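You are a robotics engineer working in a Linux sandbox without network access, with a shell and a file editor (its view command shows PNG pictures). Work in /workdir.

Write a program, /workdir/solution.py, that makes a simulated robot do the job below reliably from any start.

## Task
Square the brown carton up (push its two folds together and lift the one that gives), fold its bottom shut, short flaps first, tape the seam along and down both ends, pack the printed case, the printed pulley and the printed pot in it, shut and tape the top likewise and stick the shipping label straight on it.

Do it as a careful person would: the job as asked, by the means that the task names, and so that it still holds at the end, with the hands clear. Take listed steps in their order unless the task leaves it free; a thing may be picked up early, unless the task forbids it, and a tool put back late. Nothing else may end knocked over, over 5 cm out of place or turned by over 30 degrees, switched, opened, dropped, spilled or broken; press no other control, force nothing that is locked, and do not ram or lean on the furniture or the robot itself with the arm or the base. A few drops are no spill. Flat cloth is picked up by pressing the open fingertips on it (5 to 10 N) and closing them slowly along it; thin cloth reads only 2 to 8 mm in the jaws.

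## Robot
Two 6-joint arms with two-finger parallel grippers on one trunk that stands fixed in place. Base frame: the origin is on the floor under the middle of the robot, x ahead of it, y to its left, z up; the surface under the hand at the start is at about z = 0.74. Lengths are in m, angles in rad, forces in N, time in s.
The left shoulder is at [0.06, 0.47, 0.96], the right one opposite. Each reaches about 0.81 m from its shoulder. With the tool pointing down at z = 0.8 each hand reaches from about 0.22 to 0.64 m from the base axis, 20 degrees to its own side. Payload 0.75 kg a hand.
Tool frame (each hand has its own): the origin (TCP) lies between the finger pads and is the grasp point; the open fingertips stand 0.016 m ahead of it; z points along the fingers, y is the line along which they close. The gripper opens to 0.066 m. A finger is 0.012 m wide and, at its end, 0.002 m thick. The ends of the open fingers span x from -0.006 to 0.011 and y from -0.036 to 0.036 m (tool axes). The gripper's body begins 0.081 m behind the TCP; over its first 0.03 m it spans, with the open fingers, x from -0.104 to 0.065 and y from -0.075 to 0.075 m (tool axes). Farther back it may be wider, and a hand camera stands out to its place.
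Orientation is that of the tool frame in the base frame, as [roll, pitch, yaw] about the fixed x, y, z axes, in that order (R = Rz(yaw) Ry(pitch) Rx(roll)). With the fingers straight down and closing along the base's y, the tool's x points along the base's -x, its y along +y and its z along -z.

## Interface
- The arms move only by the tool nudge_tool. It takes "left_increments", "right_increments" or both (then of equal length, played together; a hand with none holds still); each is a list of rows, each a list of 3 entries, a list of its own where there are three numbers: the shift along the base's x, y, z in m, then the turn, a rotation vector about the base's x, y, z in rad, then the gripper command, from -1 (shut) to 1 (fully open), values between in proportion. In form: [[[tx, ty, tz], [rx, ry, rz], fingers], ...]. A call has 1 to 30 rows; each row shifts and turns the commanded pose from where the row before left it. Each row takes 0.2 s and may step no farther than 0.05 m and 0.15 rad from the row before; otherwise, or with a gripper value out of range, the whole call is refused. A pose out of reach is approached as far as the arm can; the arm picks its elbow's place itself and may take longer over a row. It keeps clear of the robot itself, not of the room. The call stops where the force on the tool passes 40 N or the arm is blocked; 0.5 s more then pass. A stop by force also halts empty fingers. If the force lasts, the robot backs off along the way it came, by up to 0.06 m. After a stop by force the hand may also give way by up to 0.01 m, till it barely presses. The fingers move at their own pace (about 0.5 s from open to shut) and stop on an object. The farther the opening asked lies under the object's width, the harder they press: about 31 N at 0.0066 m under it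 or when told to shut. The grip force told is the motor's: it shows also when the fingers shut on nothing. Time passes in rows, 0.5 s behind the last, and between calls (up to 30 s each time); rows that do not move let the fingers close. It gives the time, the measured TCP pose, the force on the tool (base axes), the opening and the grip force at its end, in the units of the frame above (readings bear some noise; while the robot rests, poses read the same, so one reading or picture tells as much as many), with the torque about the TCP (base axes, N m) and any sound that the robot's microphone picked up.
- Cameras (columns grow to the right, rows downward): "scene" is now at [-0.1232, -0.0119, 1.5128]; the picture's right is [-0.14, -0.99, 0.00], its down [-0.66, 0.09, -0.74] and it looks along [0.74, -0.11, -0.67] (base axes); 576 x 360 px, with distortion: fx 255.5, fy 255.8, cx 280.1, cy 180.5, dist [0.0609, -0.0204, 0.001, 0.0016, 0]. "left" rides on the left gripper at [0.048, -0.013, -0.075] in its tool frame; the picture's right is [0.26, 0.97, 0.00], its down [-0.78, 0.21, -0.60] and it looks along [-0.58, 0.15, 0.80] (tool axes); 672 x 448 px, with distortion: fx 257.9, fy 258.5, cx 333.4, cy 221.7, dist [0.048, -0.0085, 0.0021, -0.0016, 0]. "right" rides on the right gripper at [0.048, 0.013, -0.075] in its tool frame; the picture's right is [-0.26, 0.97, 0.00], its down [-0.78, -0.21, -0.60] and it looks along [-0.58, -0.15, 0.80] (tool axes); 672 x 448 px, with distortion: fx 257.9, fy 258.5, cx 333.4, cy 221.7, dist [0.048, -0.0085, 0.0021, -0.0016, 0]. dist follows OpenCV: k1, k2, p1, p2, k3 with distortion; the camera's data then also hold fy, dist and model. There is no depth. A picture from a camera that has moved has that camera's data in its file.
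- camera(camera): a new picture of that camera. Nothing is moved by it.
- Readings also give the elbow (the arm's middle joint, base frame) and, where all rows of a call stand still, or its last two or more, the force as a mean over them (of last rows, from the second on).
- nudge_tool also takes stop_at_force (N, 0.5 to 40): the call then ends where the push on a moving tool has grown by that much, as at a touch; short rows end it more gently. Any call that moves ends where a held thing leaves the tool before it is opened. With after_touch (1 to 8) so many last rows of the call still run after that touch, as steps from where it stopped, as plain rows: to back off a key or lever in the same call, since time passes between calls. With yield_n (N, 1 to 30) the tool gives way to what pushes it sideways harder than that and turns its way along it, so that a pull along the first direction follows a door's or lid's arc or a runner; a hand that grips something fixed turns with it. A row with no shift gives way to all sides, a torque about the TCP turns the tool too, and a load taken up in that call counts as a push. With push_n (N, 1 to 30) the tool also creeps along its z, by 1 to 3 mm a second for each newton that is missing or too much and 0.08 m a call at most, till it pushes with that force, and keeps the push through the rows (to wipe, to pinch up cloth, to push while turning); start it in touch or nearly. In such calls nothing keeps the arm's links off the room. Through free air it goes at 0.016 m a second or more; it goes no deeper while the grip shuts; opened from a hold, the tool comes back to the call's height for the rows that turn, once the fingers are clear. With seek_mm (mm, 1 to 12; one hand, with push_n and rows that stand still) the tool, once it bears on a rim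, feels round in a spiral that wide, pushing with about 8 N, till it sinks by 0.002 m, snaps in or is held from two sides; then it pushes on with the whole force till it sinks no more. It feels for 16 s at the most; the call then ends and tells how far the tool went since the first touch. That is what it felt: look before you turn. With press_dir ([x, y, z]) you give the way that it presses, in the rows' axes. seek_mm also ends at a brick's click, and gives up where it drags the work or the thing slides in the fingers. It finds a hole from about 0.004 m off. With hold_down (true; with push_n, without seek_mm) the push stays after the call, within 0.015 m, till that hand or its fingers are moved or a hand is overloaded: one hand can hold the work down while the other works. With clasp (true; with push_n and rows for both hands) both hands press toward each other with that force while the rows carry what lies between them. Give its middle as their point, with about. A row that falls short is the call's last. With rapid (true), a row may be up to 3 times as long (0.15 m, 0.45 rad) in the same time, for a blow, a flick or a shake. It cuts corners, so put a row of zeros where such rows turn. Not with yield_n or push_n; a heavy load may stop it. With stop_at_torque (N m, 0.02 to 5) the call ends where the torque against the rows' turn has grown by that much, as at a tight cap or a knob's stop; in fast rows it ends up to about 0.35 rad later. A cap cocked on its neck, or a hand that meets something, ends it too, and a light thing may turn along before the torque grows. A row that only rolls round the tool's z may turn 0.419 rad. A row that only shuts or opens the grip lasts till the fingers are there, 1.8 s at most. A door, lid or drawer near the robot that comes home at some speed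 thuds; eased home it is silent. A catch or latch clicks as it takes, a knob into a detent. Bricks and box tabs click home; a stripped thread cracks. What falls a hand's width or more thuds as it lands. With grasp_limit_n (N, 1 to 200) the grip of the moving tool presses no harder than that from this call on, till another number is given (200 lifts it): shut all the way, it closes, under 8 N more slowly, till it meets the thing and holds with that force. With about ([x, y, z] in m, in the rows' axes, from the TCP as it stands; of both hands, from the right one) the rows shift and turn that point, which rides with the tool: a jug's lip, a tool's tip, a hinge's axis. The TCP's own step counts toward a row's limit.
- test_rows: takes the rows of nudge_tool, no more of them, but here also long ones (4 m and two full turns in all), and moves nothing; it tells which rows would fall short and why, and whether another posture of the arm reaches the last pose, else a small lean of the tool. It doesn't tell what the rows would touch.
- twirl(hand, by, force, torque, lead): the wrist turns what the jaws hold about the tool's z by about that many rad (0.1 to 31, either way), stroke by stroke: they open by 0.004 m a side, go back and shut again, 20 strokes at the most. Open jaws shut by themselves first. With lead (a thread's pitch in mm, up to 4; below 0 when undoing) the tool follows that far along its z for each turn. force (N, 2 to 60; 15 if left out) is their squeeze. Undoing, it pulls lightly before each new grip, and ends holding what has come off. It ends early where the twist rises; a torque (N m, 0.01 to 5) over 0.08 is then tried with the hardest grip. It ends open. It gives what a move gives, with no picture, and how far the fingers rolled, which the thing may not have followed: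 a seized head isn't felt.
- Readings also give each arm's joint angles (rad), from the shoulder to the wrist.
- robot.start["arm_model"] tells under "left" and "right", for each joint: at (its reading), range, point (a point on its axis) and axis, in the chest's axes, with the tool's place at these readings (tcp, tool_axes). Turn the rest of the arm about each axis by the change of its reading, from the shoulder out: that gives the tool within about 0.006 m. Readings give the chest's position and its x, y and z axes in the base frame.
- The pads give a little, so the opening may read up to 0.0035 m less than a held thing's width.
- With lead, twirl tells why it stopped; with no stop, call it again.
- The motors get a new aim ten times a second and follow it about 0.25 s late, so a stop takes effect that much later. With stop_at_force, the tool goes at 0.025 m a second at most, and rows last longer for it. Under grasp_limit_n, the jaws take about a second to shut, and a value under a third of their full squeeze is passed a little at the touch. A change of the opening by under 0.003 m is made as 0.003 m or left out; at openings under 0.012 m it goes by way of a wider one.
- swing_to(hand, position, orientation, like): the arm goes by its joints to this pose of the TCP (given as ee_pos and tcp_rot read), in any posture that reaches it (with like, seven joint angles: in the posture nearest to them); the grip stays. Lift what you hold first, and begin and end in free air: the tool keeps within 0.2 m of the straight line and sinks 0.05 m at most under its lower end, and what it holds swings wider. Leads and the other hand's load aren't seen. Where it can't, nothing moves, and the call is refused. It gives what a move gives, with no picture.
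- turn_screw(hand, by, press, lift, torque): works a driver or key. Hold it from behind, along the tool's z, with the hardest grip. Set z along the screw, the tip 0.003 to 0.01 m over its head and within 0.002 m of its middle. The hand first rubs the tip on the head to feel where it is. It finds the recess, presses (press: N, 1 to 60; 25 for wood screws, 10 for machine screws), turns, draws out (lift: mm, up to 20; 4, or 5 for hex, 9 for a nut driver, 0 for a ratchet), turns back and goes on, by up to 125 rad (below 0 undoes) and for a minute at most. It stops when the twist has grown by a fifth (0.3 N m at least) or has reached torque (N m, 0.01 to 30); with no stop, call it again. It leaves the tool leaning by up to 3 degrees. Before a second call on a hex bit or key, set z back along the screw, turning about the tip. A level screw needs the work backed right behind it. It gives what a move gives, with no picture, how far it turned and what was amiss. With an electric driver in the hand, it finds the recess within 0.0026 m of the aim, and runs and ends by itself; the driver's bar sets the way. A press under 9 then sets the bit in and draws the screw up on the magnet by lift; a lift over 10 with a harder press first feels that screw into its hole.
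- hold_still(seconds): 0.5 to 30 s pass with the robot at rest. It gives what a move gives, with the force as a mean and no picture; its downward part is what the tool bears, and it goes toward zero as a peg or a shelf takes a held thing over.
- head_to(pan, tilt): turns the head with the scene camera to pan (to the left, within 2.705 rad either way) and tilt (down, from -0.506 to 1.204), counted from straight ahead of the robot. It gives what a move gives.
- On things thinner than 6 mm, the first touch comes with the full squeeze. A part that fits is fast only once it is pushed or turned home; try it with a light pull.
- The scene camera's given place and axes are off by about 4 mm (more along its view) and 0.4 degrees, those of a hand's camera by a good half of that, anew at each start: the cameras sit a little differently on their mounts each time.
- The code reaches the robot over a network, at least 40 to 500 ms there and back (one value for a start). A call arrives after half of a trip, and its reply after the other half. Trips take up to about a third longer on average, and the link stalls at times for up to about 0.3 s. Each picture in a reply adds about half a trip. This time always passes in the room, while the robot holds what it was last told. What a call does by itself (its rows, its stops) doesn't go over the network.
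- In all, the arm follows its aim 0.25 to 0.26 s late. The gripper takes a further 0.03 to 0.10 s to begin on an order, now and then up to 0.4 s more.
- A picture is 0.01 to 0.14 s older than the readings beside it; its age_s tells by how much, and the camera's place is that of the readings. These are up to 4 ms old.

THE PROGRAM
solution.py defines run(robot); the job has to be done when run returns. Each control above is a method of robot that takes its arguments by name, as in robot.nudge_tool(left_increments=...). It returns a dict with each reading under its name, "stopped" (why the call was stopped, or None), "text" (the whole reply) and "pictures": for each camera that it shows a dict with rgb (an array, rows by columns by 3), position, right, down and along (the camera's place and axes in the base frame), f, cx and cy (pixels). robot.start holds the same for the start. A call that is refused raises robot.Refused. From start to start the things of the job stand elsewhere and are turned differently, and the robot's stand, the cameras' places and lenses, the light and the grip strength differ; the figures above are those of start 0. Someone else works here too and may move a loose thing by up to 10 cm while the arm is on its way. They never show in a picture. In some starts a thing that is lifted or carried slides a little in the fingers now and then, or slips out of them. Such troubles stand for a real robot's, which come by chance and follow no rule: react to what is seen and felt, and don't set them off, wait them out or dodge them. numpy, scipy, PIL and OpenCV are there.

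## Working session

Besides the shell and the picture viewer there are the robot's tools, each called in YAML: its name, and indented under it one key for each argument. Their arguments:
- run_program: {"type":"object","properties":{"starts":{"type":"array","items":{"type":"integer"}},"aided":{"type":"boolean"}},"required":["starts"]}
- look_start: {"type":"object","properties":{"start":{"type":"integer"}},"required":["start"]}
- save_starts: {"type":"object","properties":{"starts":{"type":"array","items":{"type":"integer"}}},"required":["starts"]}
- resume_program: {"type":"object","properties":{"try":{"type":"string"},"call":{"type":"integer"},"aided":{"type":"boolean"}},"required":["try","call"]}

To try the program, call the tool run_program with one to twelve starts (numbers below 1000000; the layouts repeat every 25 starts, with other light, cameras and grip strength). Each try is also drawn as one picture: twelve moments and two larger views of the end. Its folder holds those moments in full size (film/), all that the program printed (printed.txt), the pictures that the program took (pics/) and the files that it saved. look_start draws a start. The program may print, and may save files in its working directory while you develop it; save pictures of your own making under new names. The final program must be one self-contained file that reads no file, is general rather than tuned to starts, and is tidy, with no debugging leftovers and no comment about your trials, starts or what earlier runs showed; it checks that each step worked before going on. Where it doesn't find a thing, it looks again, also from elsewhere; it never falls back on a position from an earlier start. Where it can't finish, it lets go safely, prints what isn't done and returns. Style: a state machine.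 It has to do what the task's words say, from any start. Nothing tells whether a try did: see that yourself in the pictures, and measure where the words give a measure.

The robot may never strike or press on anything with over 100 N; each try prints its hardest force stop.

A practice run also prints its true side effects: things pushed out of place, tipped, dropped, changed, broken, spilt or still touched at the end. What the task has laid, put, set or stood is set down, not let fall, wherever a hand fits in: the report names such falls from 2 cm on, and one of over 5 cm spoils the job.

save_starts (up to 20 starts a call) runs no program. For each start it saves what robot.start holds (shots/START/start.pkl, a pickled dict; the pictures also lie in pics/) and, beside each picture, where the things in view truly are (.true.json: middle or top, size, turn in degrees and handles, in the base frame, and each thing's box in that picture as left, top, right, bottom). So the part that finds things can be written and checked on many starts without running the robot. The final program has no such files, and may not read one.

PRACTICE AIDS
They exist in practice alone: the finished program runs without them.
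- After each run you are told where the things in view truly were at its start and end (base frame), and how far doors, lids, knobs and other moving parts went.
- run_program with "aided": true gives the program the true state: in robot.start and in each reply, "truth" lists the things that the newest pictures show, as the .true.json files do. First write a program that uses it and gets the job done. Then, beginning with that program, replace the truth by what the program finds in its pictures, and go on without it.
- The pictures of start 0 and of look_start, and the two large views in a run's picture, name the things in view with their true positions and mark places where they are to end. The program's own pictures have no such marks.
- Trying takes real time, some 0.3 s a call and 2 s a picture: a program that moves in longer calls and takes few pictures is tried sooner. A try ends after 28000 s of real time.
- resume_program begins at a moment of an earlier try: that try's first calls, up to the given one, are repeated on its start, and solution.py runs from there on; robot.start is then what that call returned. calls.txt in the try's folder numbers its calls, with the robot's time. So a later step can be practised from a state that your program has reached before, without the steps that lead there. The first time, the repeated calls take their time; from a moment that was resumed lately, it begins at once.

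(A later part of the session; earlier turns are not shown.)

View /tmp/a.png

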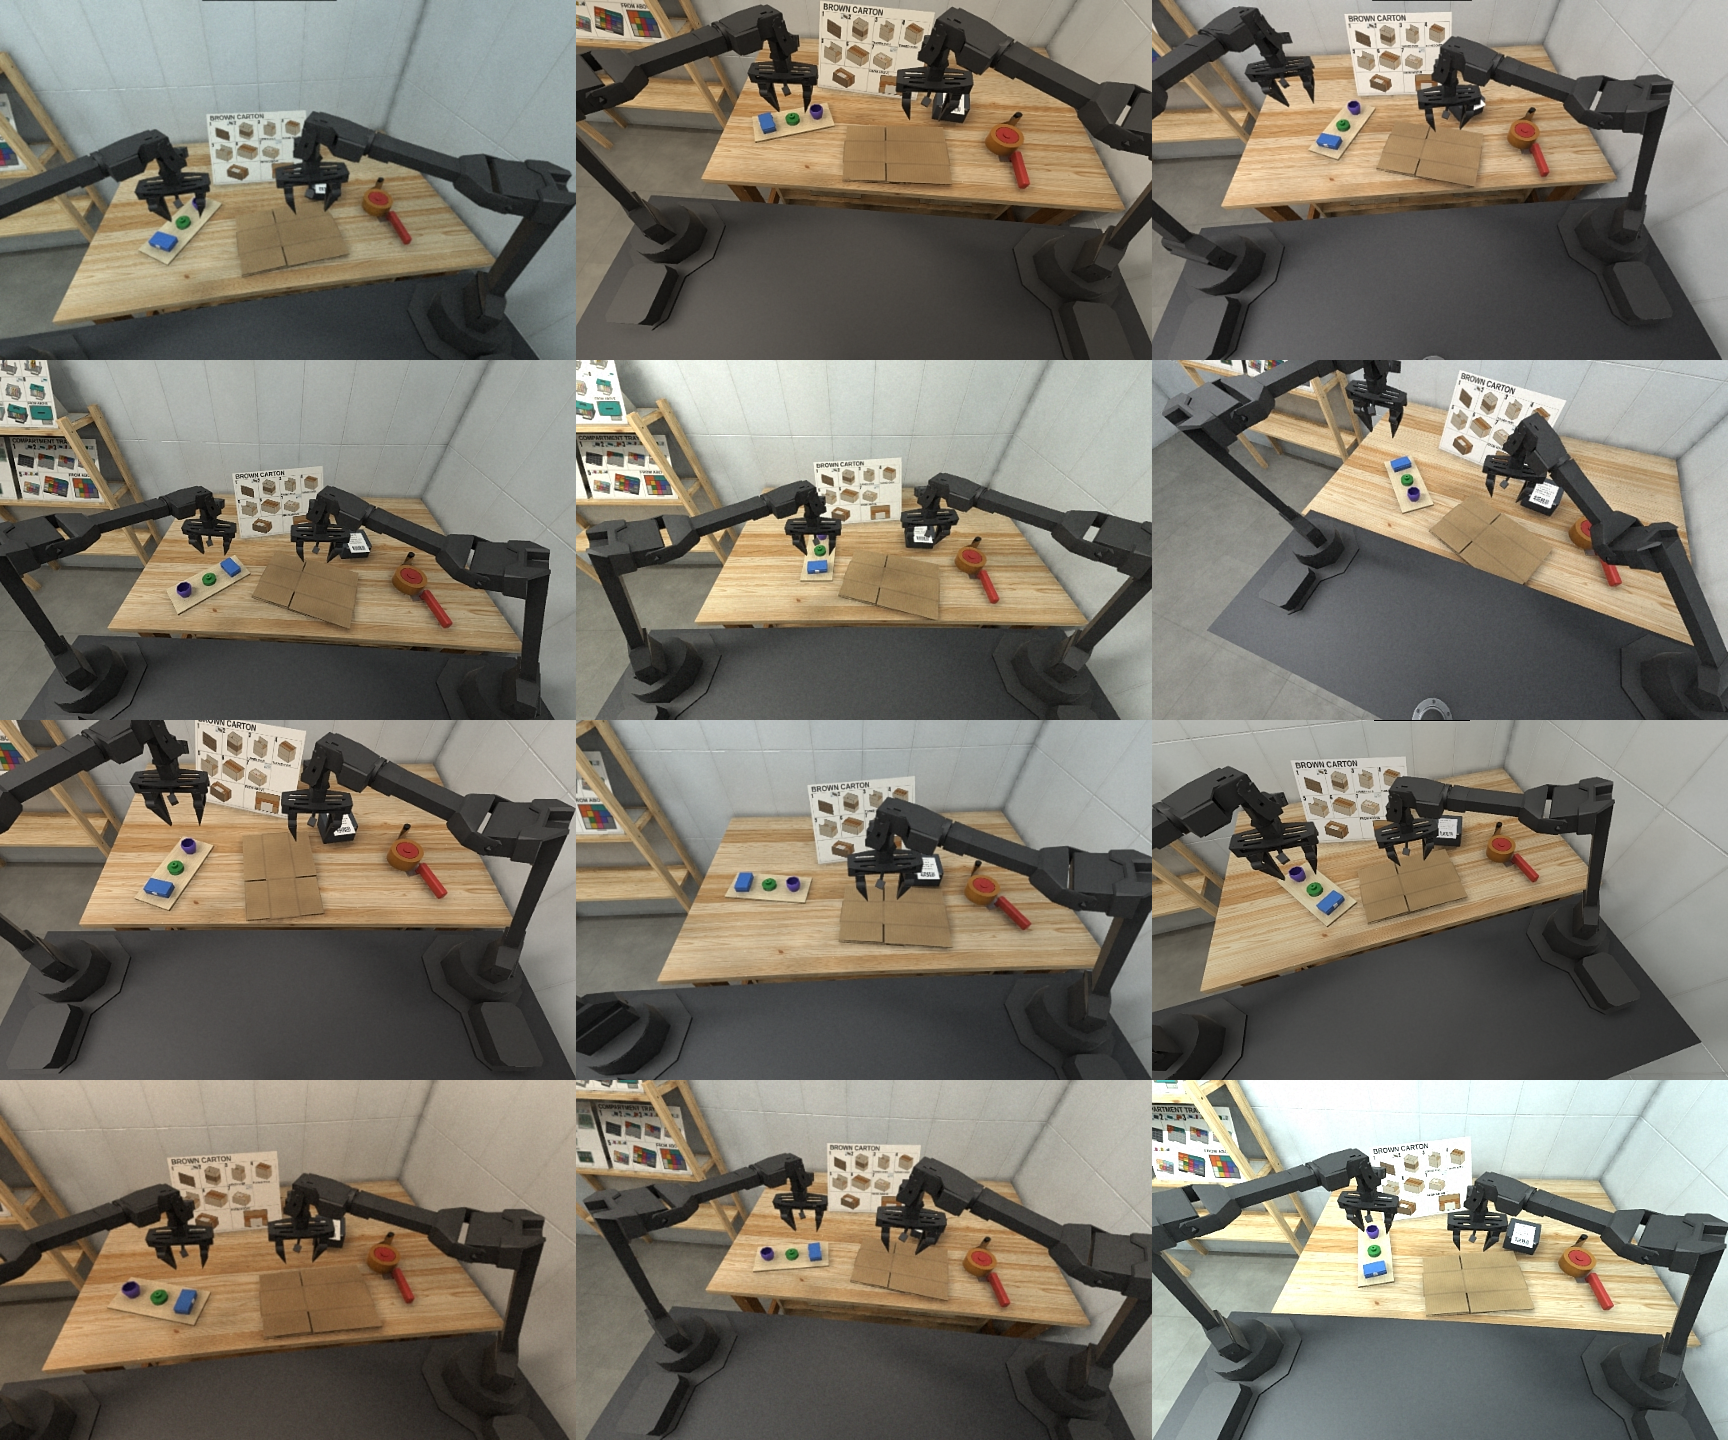

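```bash
cd /workdir; python3 -c "
import json,pickle
for i in range(25):
    T={}
    for c in ['scene','left','right']:
        d=json.load(open(f'shots/{i}/pics/000_{c}.true.json'))
        for t in d['things']: T[t['name']]=t
    s=str(i)
    for k in ['brown carton inside','parts board','shipping label','red tape gun']:
        if k in T:
            t=T[k]; s+=f' | {k[:12]} {t.get(\"centre\",t.get(\"top\"))[:2]} {t.get(\"yaw\")}'
    print(s)
    if 'red tape gun' in T and i==2: print(T['red tape gun'])
"
python3 -c "
from PIL import Image
W=Image.new('RGB',(576*3,360*5))
for i in range(13):
    W.paste(Image.open(f'/workdir/shots/{i+12}/pics/000_scene.png'),(576*(i%3),360*(i//3)))
W.save('/tmp/a.png')
"
```

```text
0 | brown carton [0.385, -0.055] -85.0 | parts board [0.53, 0.253] -124.0 | shipping lab [0.61, -0.303] -103.0
1 | brown carton [0.407, -0.016] -88.0 | parts board [0.576, 0.306] -159.0 | shipping lab [0.654, -0.294] -97.0
2 | brown carton [0.448, 0.034] -107.0 | parts board [0.618, 0.297] -115.0 | shipping lab [0.664, -0.221] -66.0 | red tape gun [0.465, -0.415] 0.0
{'name': 'red tape gun', 'centre': [0.465, -0.415, 0.769], 'size': [0.307, 0.125, 0.058], 'yaw': 0.0, 'tilt': 0, 'foot_top_z': [0.74, 0.798], 'handles': [[0.371, -0.433, 0.769]], 'box': [24, 129, 187, 314]}
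3 | brown carton [0.426, 0.015] -108.0 | parts board [0.444, 0.317] 40.0 | shipping lab [0.625, -0.279] -83.0
4 | brown carton [0.388, -0.055] -106.0 | parts board [0.556, 0.16] -90.0 | shipping lab [0.61, -0.289] -94.0
5 | brown carton [0.335, 0.088] -113.0 | parts board [0.493, 0.394] 131.0 | shipping lab [0.565, -0.132] -97.0
6 | brown carton [0.377, -0.062] 6.0 | parts board [0.452, 0.352] -111.0 | shipping lab [0.616, -0.233] -81.0
7 | brown carton [0.419, -0.081] -96.0 | shipping lab [0.611, -0.298] -94.0
8 | brown carton [0.403, -0.03] -89.0 | parts board [0.51, 0.236] -56.0 | shipping lab [0.626, -0.307] -112.0
9 | brown carton [0.35, -0.104] -89.0 | parts board [0.444, 0.335] -19.0 | shipping lab [0.663, -0.28] -104.0
10 | brown carton [0.446, -0.039] -98.0 | parts board [0.482, 0.331] 11.0 | shipping lab [0.656, -0.229] -115.0
11 | brown carton [0.325, -0.052] -83.0 | parts board [0.491, 0.268] -77.0 | shipping lab [0.557, -0.312] -107.0
12 | brown carton [0.43, -0.074] -115.0 | parts board [0.5, 0.291] -58.0 | shipping lab [0.598, -0.322] -92.0 | red tape gun [0.427, -0.513] 1.0
13 | brown carton [0.394, -0.041] -91.0 | parts board [0.437, 0.24] -105.0 | shipping lab [0.614, -0.248] -102.0
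14 | brown carton [0.455, 0.022] -101.0 | parts board [0.489, 0.32] 144.0 | shipping lab [0.654, -0.265] -90.0 | red tape gun [0.495, -0.424] 0.0
15 | brown carton [0.453, -0.026] -89.0 | shipping lab [0.704, -0.215] -90.0 | red tape gun [0.545, -0.375] 0.0
16 | brown carton [0.334, -0.066] -107.0 | parts board [0.373, 0.259] 49.0 | shipping lab [0.559, -0.331] -90.0
17 | brown carton [0.442, 0.028] -90.0 | parts board [0.503, 0.36] -148.0 | shipping lab [0.658, -0.211] -103.0
18 | brown carton [0.429, 0.041] -98.0 | parts board [0.53, 0.399] -57.0 | shipping lab [0.616, -0.19] -104.0
19 | brown carton [0.374, 0.108] -94.0 | parts board [0.571, 0.374] -121.0 | shipping lab [0.667, -0.184] -108.0 | red tape gun [0.441, -0.27] 3.0
20 | brown carton [0.392, 0.003] -108.0 | parts board [0.439, 0.317] -42.0 | shipping lab [0.613, -0.273] -68.0 | red tape gun [0.444, -0.451] 0.0
21 | brown carton [0.39, -0.024] -93.0 | parts board [0.472, 0.287] 74.0 | shipping lab [0.612, -0.233] -101.0
22 | brown carton [0.43, -0.009] -113.0 | parts board [0.451, 0.328] -146.0 | shipping lab [0.619, -0.264] -89.0
23 | brown carton [0.384, -0.003] -84.0 | shipping lab [0.615, -0.245] -76.0 | red tape gun [0.436, -0.416] 3.0
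24 | brown carton [0.457, -0.09] -107.0 | parts board [0.518, 0.256] 147.0 | shipping lab [0.655, -0.334] -85.0
```

View /tmp/a.png

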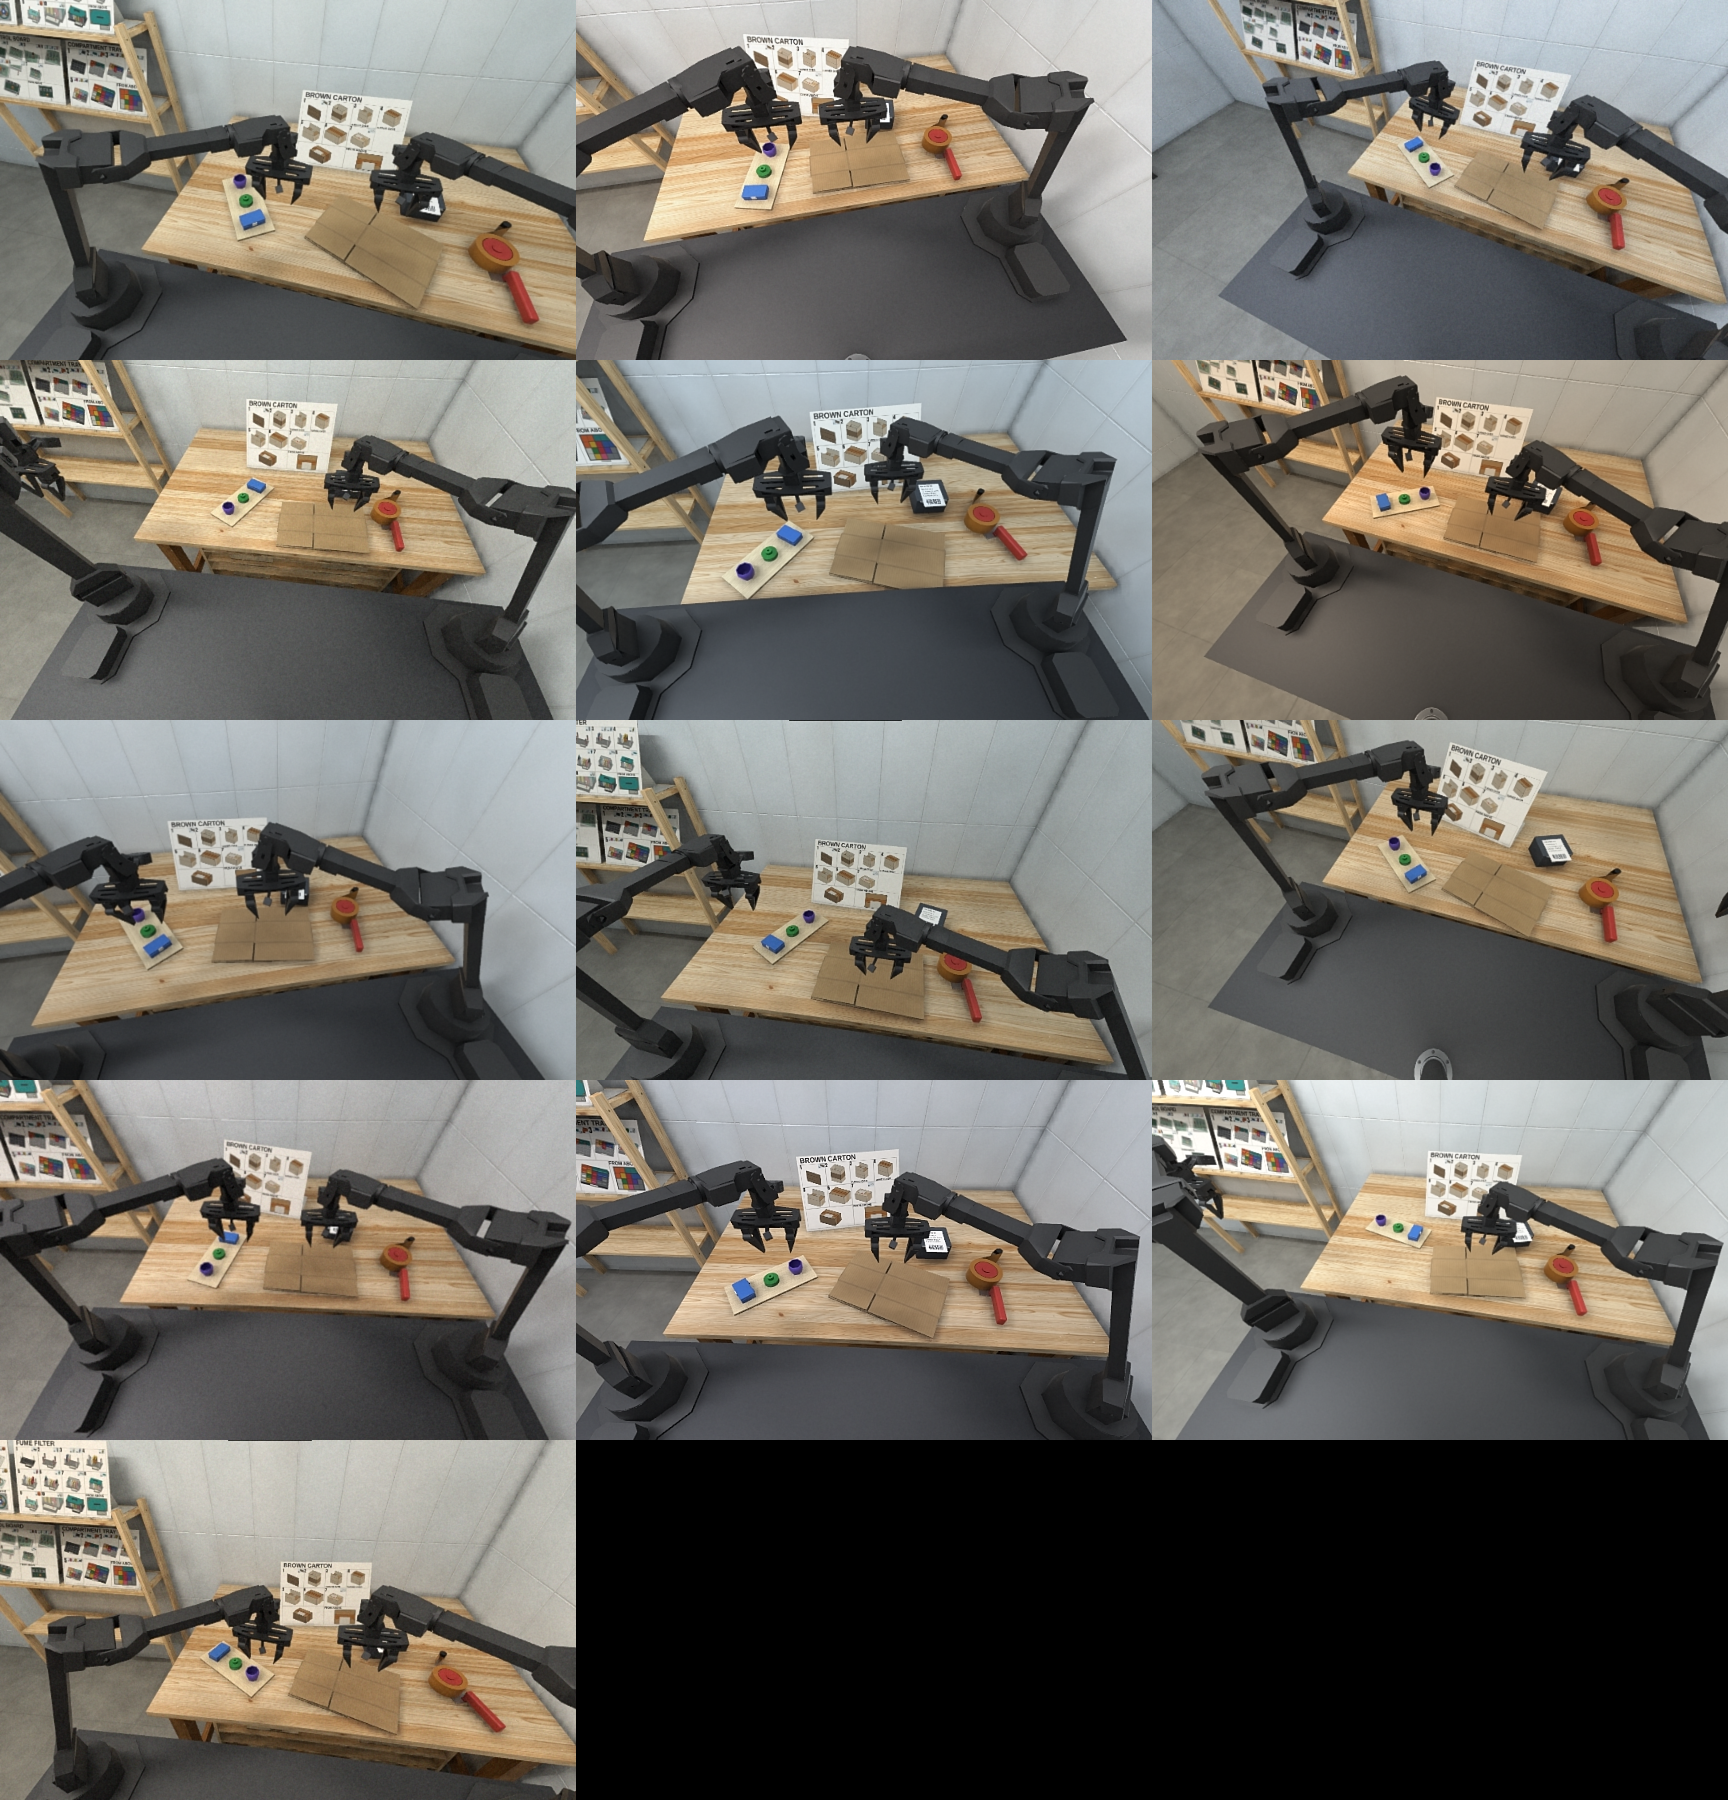

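```bash
mkdir -p /workdir/dev; cd /workdir; cat > solution.py <<'EOF'
import numpy as np, time, pickle
from scipy.spatial.transform import Rotation as Rot
from PIL import Image

DOWN = np.diag([-1.,1.,-1.])
def Rz(a): return Rot.from_rotvec([0,0,a]).as_matrix()
def Ry(a): return Rot.from_rotvec([0,a,0]).as_matrix()
def Rx(a): return Rot.from_rotvec([a,0,0]).as_matrix()

def run(robot):
    print([k for k in dir(robot) if not k.startswith('_')])
    st = {'r': robot.start}
    def pose(h):
        r = st['r']
        return np.array(r[h+'_ee_pos']), Rot.from_euler('xyz', r[h+'_tcp_rot']).as_matrix()
    def go(h, p, R, g=1):
        p0, R0 = pose(h)
        d = np.array(p)-p0; w = Rot.from_matrix(R@R0.T).as_rotvec()
        n = int(max(1, np.ceil(np.linalg.norm(d)/0.04), np.ceil(np.linalg.norm(w)/0.14)))
        rows = [[list(d/n), list(w/n), g]]*n
        t=time.time()
        r = robot.nudge_tool(**{h+'_increments': rows})
        st['r'] = r
        p1,R1 = pose(h)
        print('go', h, p, 'err', (p1-p).round(4), Rot.from_matrix(R1@R.T).as_rotvec().round(3), r['stopped'], r['time_s'], list(r['pictures']), time.time()-t)
        return r
    def snap(c, name):
        t=time.time()
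        r = robot.camera(camera=c)
        print(name, time.time()-t, r['text'][:300])
        Image.fromarray(r['pictures'][c]['rgb']).save(name+'.png')
    r = go('right', [0.55,-0.10,0.95], Ry(-0.8)@DOWN)
    print(r['text']); print(r.keys())
    snap('right','sheet1')
    go('right', [0.64,-0.02,0.93], Ry(-0.75)@DOWN)
    snap('right','sheet2')
    go('right', [0.64,-0.10,0.84], Ry(-0.75)@DOWN)
    snap('right','sheet3')
    go('right', [0.53,-0.30,0.90], Ry(-0.3)@DOWN)
    snap('right','label1')
    go('right', [0.46,-0.30,0.82], Ry(-0.7)@DOWN)
    snap('right','label2')
    go('right', [0.42,-0.47,0.95], Ry(0.3)@DOWN)
    snap('right','gun1')
    go('right', [0.50,-0.47,0.87], Ry(0.3)@DOWN)
    snap('right','gun2')
    go('right', [0.52,-0.38,0.83], Rz(-1.4)@DOWN)
    snap('right','gun3')
    go('right', [0.52,-0.45,0.95], DOWN)
    go('right', [0.52,-0.60,0.83], Rz(1.4)@DOWN)
    snap('right','gun4')
    go('left', [0.45,0.27,0.86], DOWN)
    snap('left','parts')
    r=robot.test_rows(left_increments=[[[0.5,0,0],[0,0,0],1]])
    print(r)
    r=robot.head_to(pan=0.0,tilt=0.9); print(r['text'], list(r['pictures']))
    r=robot.hold_still(seconds=0.5); print(r['text'], list(r['pictures']))
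EOF
```

```text
(no output)
```

run_program:
  starts: [0]
  aided: true

```text
start 0: the program ran to its end; ended at 36 s after 24 calls; force stops 0; side effects: none; picture: runs/003_start0/film.png
truly, at the start (base frame, m): brown carton middle [0.429, -0.052, 0.742], turned -85.0 degrees; printed case middle [0.451, 0.305, 0.763], turned -118.0 degrees; brown carton inside top [0.385, -0.055, 0.818], turned -85.0 degrees; printed pulley middle [0.53, 0.253, 0.764], turned -124.0 degrees; printed pot middle [0.609, 0.201, 0.769], turned -124.0 degrees; shipping label middle [0.61, -0.303, 0.815], turned -103.0 degrees; brown carton left bottom flap middle [0.342, -0.023, 0.748], turned to 0.0 degrees (shut 90.0, open 0.0); brown carton back bottom flap middle [0.352, -0.208, 0.751], turned to 0.0 degrees (shut 90.0, open 0.0); brown carton left wall middle [0.426, -0.017, 0.748], turned to 2.0 degrees (shut 90.0, open 0.0); brown carton front bottom flap middle [0.341, -0.059, 0.742], turned to 0.0 degrees (shut 90.0, open 0.0); parts board middle [0.53, 0.253, 0.744], turned -124.0 degrees; brown carton back wall middle [0.441, -0.201, 0.751], turned to 178.0 degrees (shut 90.0, open 0.0); brown carton left top flap middle [0.511, -0.01, 0.748], turned to 0.0 degrees (shut 90.0, open 0.0); brown carton front top flap middle [0.518, -0.045, 0.742], turned to 0.0 degrees (shut 90.0, open 0.0); brown carton back top flap middle [0.53, -0.194, 0.751], turned to 0.0 degrees (shut 90.0, open 0.0)
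truly, at the end (base frame, m): brown carton middle [0.429, -0.052, 0.742], turned -85.0 degrees; printed case middle [0.451, 0.305, 0.763], turned -118.0 degrees; brown carton inside top [0.385, -0.055, 0.818], turned -85.0 degrees; printed pulley middle [0.53, 0.253, 0.764], turned -124.0 degrees; printed pot middle [0.609, 0.201, 0.769], turned -124.0 degrees; shipping label middle [0.61, -0.303, 0.815], turned -103.0 degrees; red tape gun middle [0.485, -0.505, 0.769], turned 0.0 degrees; parts board middle [0.53, 0.253, 0.744], turned -124.0 degrees; brown carton left top flap middle [0.511, -0.01, 0.748], turned to 0.0 degrees (shut 90.0, open 0.0); brown carton left wall middle [0.426, -0.017, 0.748], turned to 2.0 degrees (shut 90.0, open 0.0); label feeder middle [0.635, -0.309, 0.777], turned -103.0 degrees; brown carton left bottom flap middle [0.342, -0.023, 0.748], turned to 0.0 degrees (shut 90.0, open 0.0); brown carton front top flap middle [0.518, -0.045, 0.742], turned to 0.0 degrees (shut 90.0, open 0.0); brown carton front bottom flap middle [0.341, -0.059, 0.742], turned to 0.0 degrees (shut 90.0, open 0.0); brown carton right top flap middle [0.529, -0.229, 0.744], turned to -0.0 degrees (shut 90.0, open 0.0); brown carton right wall middle [0.444, -0.236, 0.744], turned to 2.0 degrees (shut 90.0, open 0.0)
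truly, parts that move: brown carton left bottom flap turns from 90 (shut) to 0 (open) degrees: 0 at the start, 0 to 0 on the way, 0 at the end; brown carton back bottom flap turns from 90 (shut) to 0 (open) degrees: 0 at the start, 0 to 0 on the way, 0 at the end; brown carton left wall turns from 90 (shut) to 0 (open) degrees: 2 at the start, 2 to 2 on the way, 2 at the end; brown carton front bottom flap turns from 90 (shut) to 0 (open) degrees: 0 at the start, 0 to 0 on the way, 0 at the end; brown carton back wall turns from 90 (shut) to 0 (open) degrees: 178 at the start, 178 to 178 on the way, 178 at the end; brown carton left top flap turns from 90 (shut) to 0 (open) degrees: 0 at the start, 0 to 0 on the way, 0 at the end; brown carton front top flap turns from 90 (shut) to 0 (open) degrees: 0 at the start, 0 to 0 on the way, 0 at the end; brown carton back top flap turns from 90 (shut) to 0 (open) degrees: 0 at the start, 0 to 0 on the way, 0 at the end
 -0.02, 0.748], 'now': 0.0, 'shut_open': [90.0, 0.0]}, {'name': 'brown carton front top flap', 'centre': [0.518, -0.045, 0.742], 'handles': [[0.547, -0.042, 0.742]], 'moves': 'turns', 'axis': [0.08, -1.0, 0.0], 'pivot': [0.48, -0.048, 0.742], 'now': 0.0, 'shut_open': [90.0, 0.0]}, {'name': 'brown carton front bottom flap', 'centre': [0.341, -0.059, 0.742], 'handles': [[0.308, -0.026, 0.742]], 'moves': 'turns', 'axis': [-0.08, 1.0, 0.0], 'pivot': [0.379, -0.056, 0.742], 'now': 0.0, 'shut_open': [90.0, 0.0]}, {'name': 'brown carton right top flap', 'centre': [0.529, -0.229, 0.744], 'handles': [[0.558, -0.227, 0.744]], 'moves': 'turns', 'axis': [0.08, -1.0, 0.03], 'pivot': [0.49, -0.232, 0.744], 'now': -0.0, 'shut_open': [90.0, 0.0]}, {'name': 'brown carton right wall', 'centre': [0.444, -0.236, 0.744], 'moves': 'turns',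 'axis': [-1.0, -0.08, 0.0], 'pivot': [0.438, -0.161, 0.743], 'now': 2.0, 'shut_open': [90.0, 0.0]}], 'pictures': {}}
time_s: 34.4
left_ee_pos: [0.4472, 0.2735, 0.8633]
left_tcp_rot: [-3.141, -0.005, 3.14]
left_ft_force: [-7.4, 2.7, 1.0]
left_moment: [0.15, 0.17, 0.01]
left_gripper_width: 0.0661
left_grasp_force: 0.1
left_joint angles: [0.468, 0.41, 0.0, 1.677, 0.003, 1.059, 0.464]
left_elbow: [0.2161, 0.3911, 1.2109]
right_ee_pos: [0.5171, -0.6012, 0.8512]
right_tcp_rot: [3.122, 0.049, -1.738]
right_ft_force: [-5.0, 3.1, 1.4]
right_moment: [-0.03, 0.19, -0.04]
right_gripper_width: 0.0661
right_grasp_force: 0.1
right_joint angles: [-0.298, 0.564, 0.0, 1.459, 0.049, 1.145, -1.723]
right_elbow: [0.2611, -0.5322, 1.1819]
chest position: [0.0, -0.0, 0.96]
chest axes: [[1.0, 0.0, 0.0], [0.0, 1.0, 0.0], [0.0, 0.0, 1.0]]
head pan, tilt: [0.0, 0.901] []
time_s: 35.7
left_ee_pos: [0.4475, 0.2734, 0.8634]
left_tcp_rot: [-3.14, -0.005, 3.141]
left_ft_force: [-6.0, 2.4, 1.8]
left_mean force: [-6.78, 2.98, 1.87]
left_moment: [0.14, 0.15, 0.03]
left_gripper_width: 0.0661
left_grasp_force: 0.1
left_joint angles: [0.468, 0.412, 0.0, 1.676, 0.005, 1.059, 0.464]
left_elbow: [0.2161, 0.3911, 1.2109]
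right_ee_pos: [0.5173, -0.6013, 0.8512]
right_tcp_rot: [3.122, 0.049, -1.738]
right_ft_force: [-3.5, 2.0, 1.4]
right_mean force: [-4.64, 1.71, 1.62]
right_moment: [0.01, 0.15, -0.02]
right_gripper_width: 0.0661
right_grasp_force: 0.0
right_joint angles: [-0.298, 0.564, 0.0, 1.459, 0.049, 1.145, -1.723]
right_elbow: [0.2619, -0.532, 1.182]
chest position: [0.0, -0.0, 0.96]
chest axes: [[1.0, 0.0, 0.0], [0.0, 1.0, 0.0], [0.0, 0.0, 1.0]]
head pan, tilt: [0.0, 0.901] []
```

```bash
cd /workdir/runs/003_start0; ls -R | head -80; cut -c1-700 printed.txt | head -90; cat calls.txt | cut -c1-200
```

```text
.:
calls.txt
film
film.png
gun1.png
gun2.png
gun3.png
gun4.png
label1.png
label2.png
parts.png
pics
printed.txt
sheet1.png
sheet2.png
sheet3.png
solution.py

./film:
00_0s.png
01_5s.png
02_5s.png
03_11s.png
04_16s.png
05_16s.png
06_22s.png
07_22s.png
08_29s.png
09_34s.png
10_34s.png
11_36s.png

./pics:
000_left.json
000_left.png
000_right.json
000_right.png
000_scene.json
000_scene.png
002_right.json
002_right.png
004_right.json
004_right.png
007_right.json
007_right.png
009_right.json
009_right.png
012_right.json
012_right.png
015_right.json
015_right.png
017_right.json
017_right.png
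020_right.json
020_right.png
024_right.json
024_right.png
026_left.json
026_left.png
['Refused', 'start']
go right [0.55, -0.1, 0.95] err [-0.0053 -0.0036 -0.002 ] [0.    0.011 0.014] None 2.5 [] 2.177685260772705
time_s: 2.5
left_ee_pos: [0.3183, 0.1559, 1.0358]
left_tcp_rot: [3.133, -0.005, 3.141]
left_ft_force: [2.5, -3.5, 2.8]
left_moment: [0.2, 0.16, -0.03]
left_gripper_width: 0.0661
left_grasp_force: 0.0
left_joint angles: [0.883, 0.168, 0.0, 1.438, 0.0, 1.546, 0.881]
left_elbow: [0.1291, 0.3859, 1.2459]
right_ee_pos: [0.5447, -0.1036, 0.948]
right_tcp_rot: [3.141, 0.789, -3.128]
right_ft_force: [-9.5, -9.6, 0.5]
right_moment: [0.04, 0.06, -0.02]
right_gripper_width: 0.0661
right_grasp_force: 0.0
right_joint angles: [0.815, 0.579, 0.0, 1.293, -0.768, 0.822, 1.211]
right_elbow: [0.207, -0.314, 1.1781]
right joints allow a turn about the tool's z of: [1.745, -4.189]
chest position: [0.0, -0.0, 0.96]
chest axes: [[1.0, 0.0, 0.0], [0.0, 1.0, 0.0], [0.0, 0.0, 1.0]]
head pan, tilt: [-0.141, 0.731]
dict_keys(['stopped', 'text', 'time_s', 'left_ee_pos', 'left_tcp_rot', 'left_ft_force', 'left_moment', 'left_gripper_width', 'left_grasp_force', 'left_joint angles', 'left_elbow', 'right_ee_pos', 'right_tcp_rot', 'right_ft_force', 'right_moment', 'right_gripper_width', 'right_grasp_force', 'right_joint angles', 'right_elbow', "right joints allow a turn about the tool's z of", 'chest position', 'chest axes', 'head pan, tilt', 'truth', 'pictures'])
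sheet1 1.1256558895111084 taken
go right [0.64, -0.02, 0.93] err [-0.0274 -0.0248  0.0089] [ 0.006 -0.025  0.009] None 4.8 [] 2.106764316558838
sheet2 1.1262295246124268 taken
go right [0.64, -0.1, 0.84] err [-0.0031 -0.0021 -0.031 ] [-0.027  0.035 -0.009] None 7.2 [] 2.1273410320281982
sheet3 1.047802448272705 taken
go right [0.53, -0.3, 0.9] err [0.0064 0.0007 0.017 ] [ 0.019 -0.013 -0.011] None 10.2 [] 1.8640620708465576
label1 0.9128978252410889 taken
go right [0.46, -0.3, 0.82] err [-0.0008  0.0005  0.0159] [ 0.021 -0.017 -0.012] None 12.6 [] 2.123103380203247
label2 1.0797829627990723 taken
go right [0.42, -0.47, 0.95] err [-0.0055  0.0039 -0.0013] [ 0.008 -0.005  0.013] None 15.9 [] 3.259423017501831
gun1 1.2758708000183105 taken
go right [0.5, -0.47, 0.87] err [ 0.0001 -0.0017 -0.0005] [-0.001  0.011  0.007] None 18.1 [] 1.386645793914795
gun2 0.8859951496124268 taken
go right [0.52, -0.38, 0.83] err [-0.0002 -0.0021 -0.013 ] [-0.02   0.036 -0.002] None 21.8 [] 2.5212695598602295
gun3 1.4282541275024414 taken
go right [0.52, -0.45, 0.95] err [ 0.0042  0.0029 -0.0066] [ 0.039  0.047 -0.008] None 25.6 [] 2.641460657119751
go right [0.52, -0.6, 0.83] err [-0.0046  0.0002  0.0212] [0.051 0.019 0.   ] None 28.7 [] 2.012544870376587
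gun4 1.3493096828460693 taken
go left [0.45, 0.27, 0.86] err [-0.0044  0.0037  0.0049] [ 0.001  0.007 -0.002] None 31.8 [] 1.7784554958343506
parts 1.0258207321166992 taken
{'stopped': None, 'text': 'left hand would fall short: row 1 (row 1: the arm is stretched; short by 0.325 m and 0.0 rad; no clear posture reaches the last pose from here)', 'left hand would fall short': 'row 1 (row 1: the arm is stretched; short by 0.325 m and 0.0 rad; no clear posture reaches the last pose from here)', 'truth': [{'name': 'brown carton', 'centre': [0.429, -0.052, 0.742], 'size': [0.22, 0.101, 0.004], 'yaw': -85.0, 'tilt': 0, 'foot_top_z': [0.74, 0.743]}, {'name': 'printed case', 'centre': [0.451, 0.305, 0.763], 'size': [0.081, 0.053, 0.028], 'yaw': -118.0, 'tilt': 0, 'foot_top_z': [0.749, 0.777]}, {'name': 'brown carton inside', 'top': [0.385, -0.055, 0.818], 'size': [0.208,
time_s: 34.4
left_ee_pos: [0.4472, 0.2735, 0.8633]
left_tcp_rot: [-3.141, -0.005, 3.14]
left_ft_force: [-7.4, 2.7, 1.0]
left_moment: [0.15, 0.17, 0.01]
left_gripper_width: 0.0661
left_grasp_force: 0.1
left_joint angles: [0.468, 0.41, 0.0, 1.677, 0.003, 1.059, 0.464]
left_elbow: [0.2161, 0.3911, 1.2109]
right_ee_pos: [0.5171, -0.6012, 0.8512]
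right_tcp_rot: [3.122, 0.049, -1.738]
right_ft_force: [-5.0, 3.1, 1.4]
right_moment: [-0.03, 0.19, -0.04]
right_gripper_width: 0.0661
right_grasp_force: 0.1
right_joint angles: [-0.298, 0.564, 0.0, 1.459, 0.049, 1.145, -1.723]
right_elbow: [0.2611, -0.5322, 1.1819]
chest position: [0.0, -0.0, 0.96]
chest axes: [[1.0, 0.0, 0.0], [0.0, 1.0, 0.0], [0.0, 0.0, 1.0]]
head pan, tilt: [0.0, 0.901] []
time_s: 35.7
left_ee_pos: [0.4475, 0.2734, 0.8634]
left_tcp_rot: [-3.14, -0.005, 3.141]
left_ft_force: [-6.0, 2.4, 1.8]
left_mean force: [-6.78, 2.98, 1.87]
left_moment: [0.14, 0.15, 0.03]
left_gripper_width: 0.0661
left_grasp_force: 0.1
left_joint angles: [0.468, 0.412, 0.0, 1.676, 0.005, 1.059, 0.464]
left_elbow: [0.2161, 0.3911, 1.2109]
right_ee_pos: [0.5173, -0.6013, 0.8512]
right_tcp_rot: [3.122, 0.049, -1.738]
right_ft_force: [-3.5, 2.0, 1.4]
right_mean force: [-4.64, 1.71, 1.62]
right_moment: [0.01, 0.15, -0.02]
right_gripper_width: 0.0661
right_grasp_force: 0.0
right_joint angles: [-0.298, 0.564, 0.0, 1.459, 0.049, 1.145, -1.723]
right_elbow: [0.2619, -0.532, 1.182]
chest position: [0.0, -0.0, 0.96]
chest axes: [[1.0, 0.0, 0.0], [0.0, 1.0, 0.0], [0.0, 0.0, 1.0]]
head pan, tilt: [0.0, 0.901] []
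1 2.5 s nudge_tool
2 2.9 s camera
3 4.8 s nudge_tool
4 5.2 s camera
5 7.2 s nudge_tool
6 7.6 s camera
7 10.2 s nudge_tool
8 10.5 s camera
9 12.6 s nudge_tool
10 13.0 s camera
11 15.9 s nudge_tool
12 16.3 s camera
13 18.1 s nudge_tool
14 18.4 s camera
15 21.8 s nudge_tool
16 22.2 s camera
17 25.6 s nudge_tool
18 28.7 s nudge_tool
19 29.1 s camera
20 31.8 s nudge_tool
21 32.1 s camera
22 32.9 s test_rows
23 34.4 s head_to
24 35.7 s hold_still
```

View /workdir/runs/003_start0/film.png

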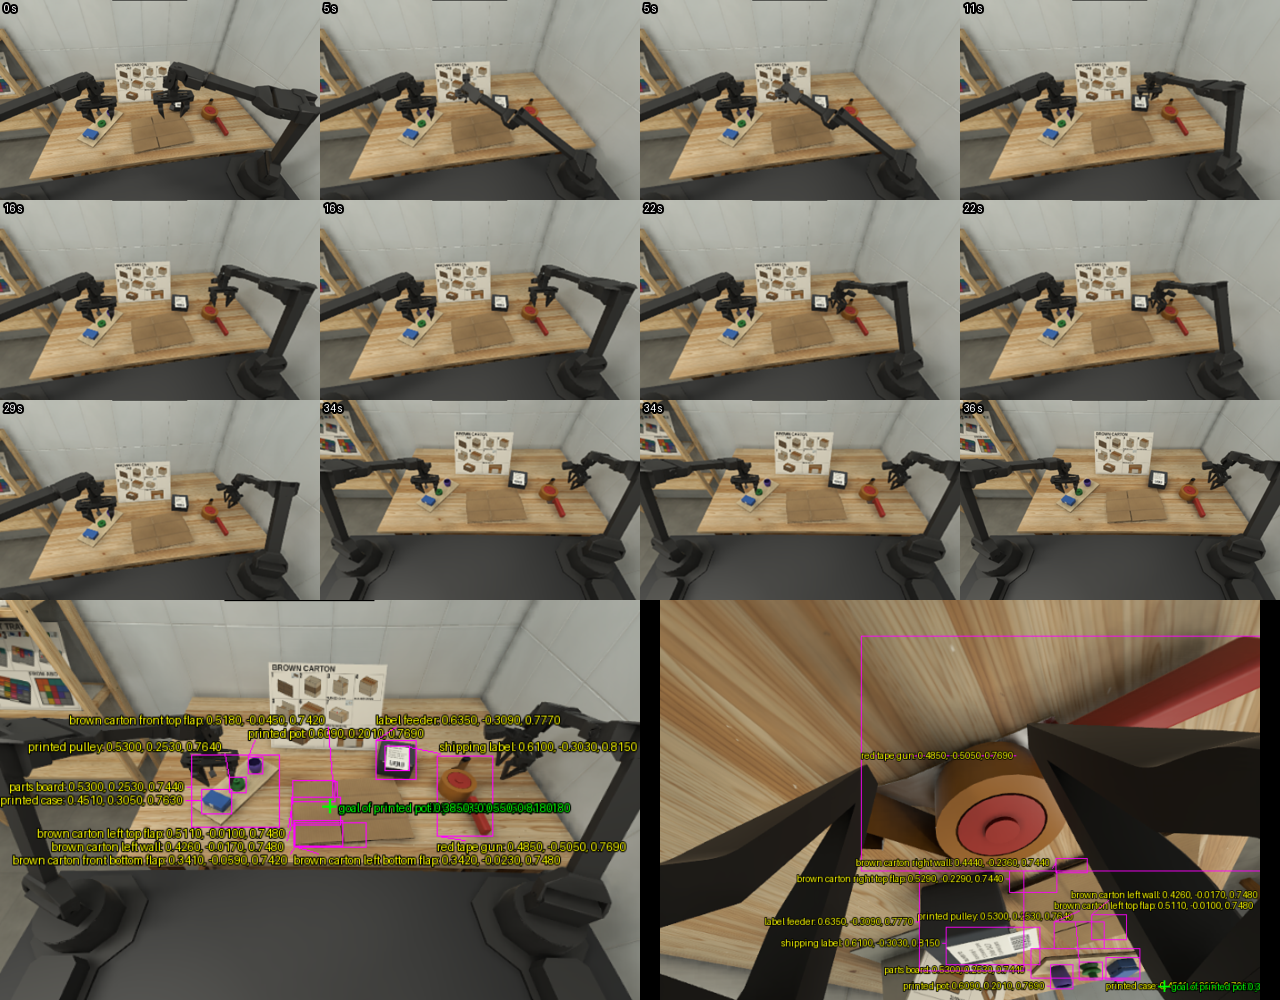

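```bash
cd /workdir; cat > dev/mont.py <<'EOF'
#!/usr/bin/env python3
"""mont.py out cols scale rot files..."""
import sys
from PIL import Image, ImageDraw
out,cols,scale,rot=sys.argv[1],int(sys.argv[2]),float(sys.argv[3]),sys.argv[4]
ims=[]
for f in sys.argv[5:]:
    im=Image.open(f).convert('RGB')
    if rot=='r' or (rot=='a' and im.size==(672,448)): im=im.rotate(180)
    im=im.resize((int(im.width*scale),int(im.height*scale)),Image.LANCZOS)
    ImageDraw.Draw(im).text((3,3),f.split('/')[-1],fill=(255,255,0))
    ims.append(im)
w=max(i.width for i in ims); h=max(i.height for i in ims)
rows=(len(ims)+cols-1)//cols
W=Image.new('RGB',(w*cols,h*rows))
for k,i in enumerate(ims): W.paste(i,(w*(k%cols),h*(k//cols)))
W.save(out)
EOF
chmod +x dev/mont.py; cd runs/003_start0; ../../dev/mont.py /tmp/a.png 1 2 r sheet2.png sheet3.png; ../../dev/mont.py /tmp/b.png 2 1.3 r gun1.png gun2.png gun3.png gun4.png label2.png parts.png
```

```text
(no output)
```

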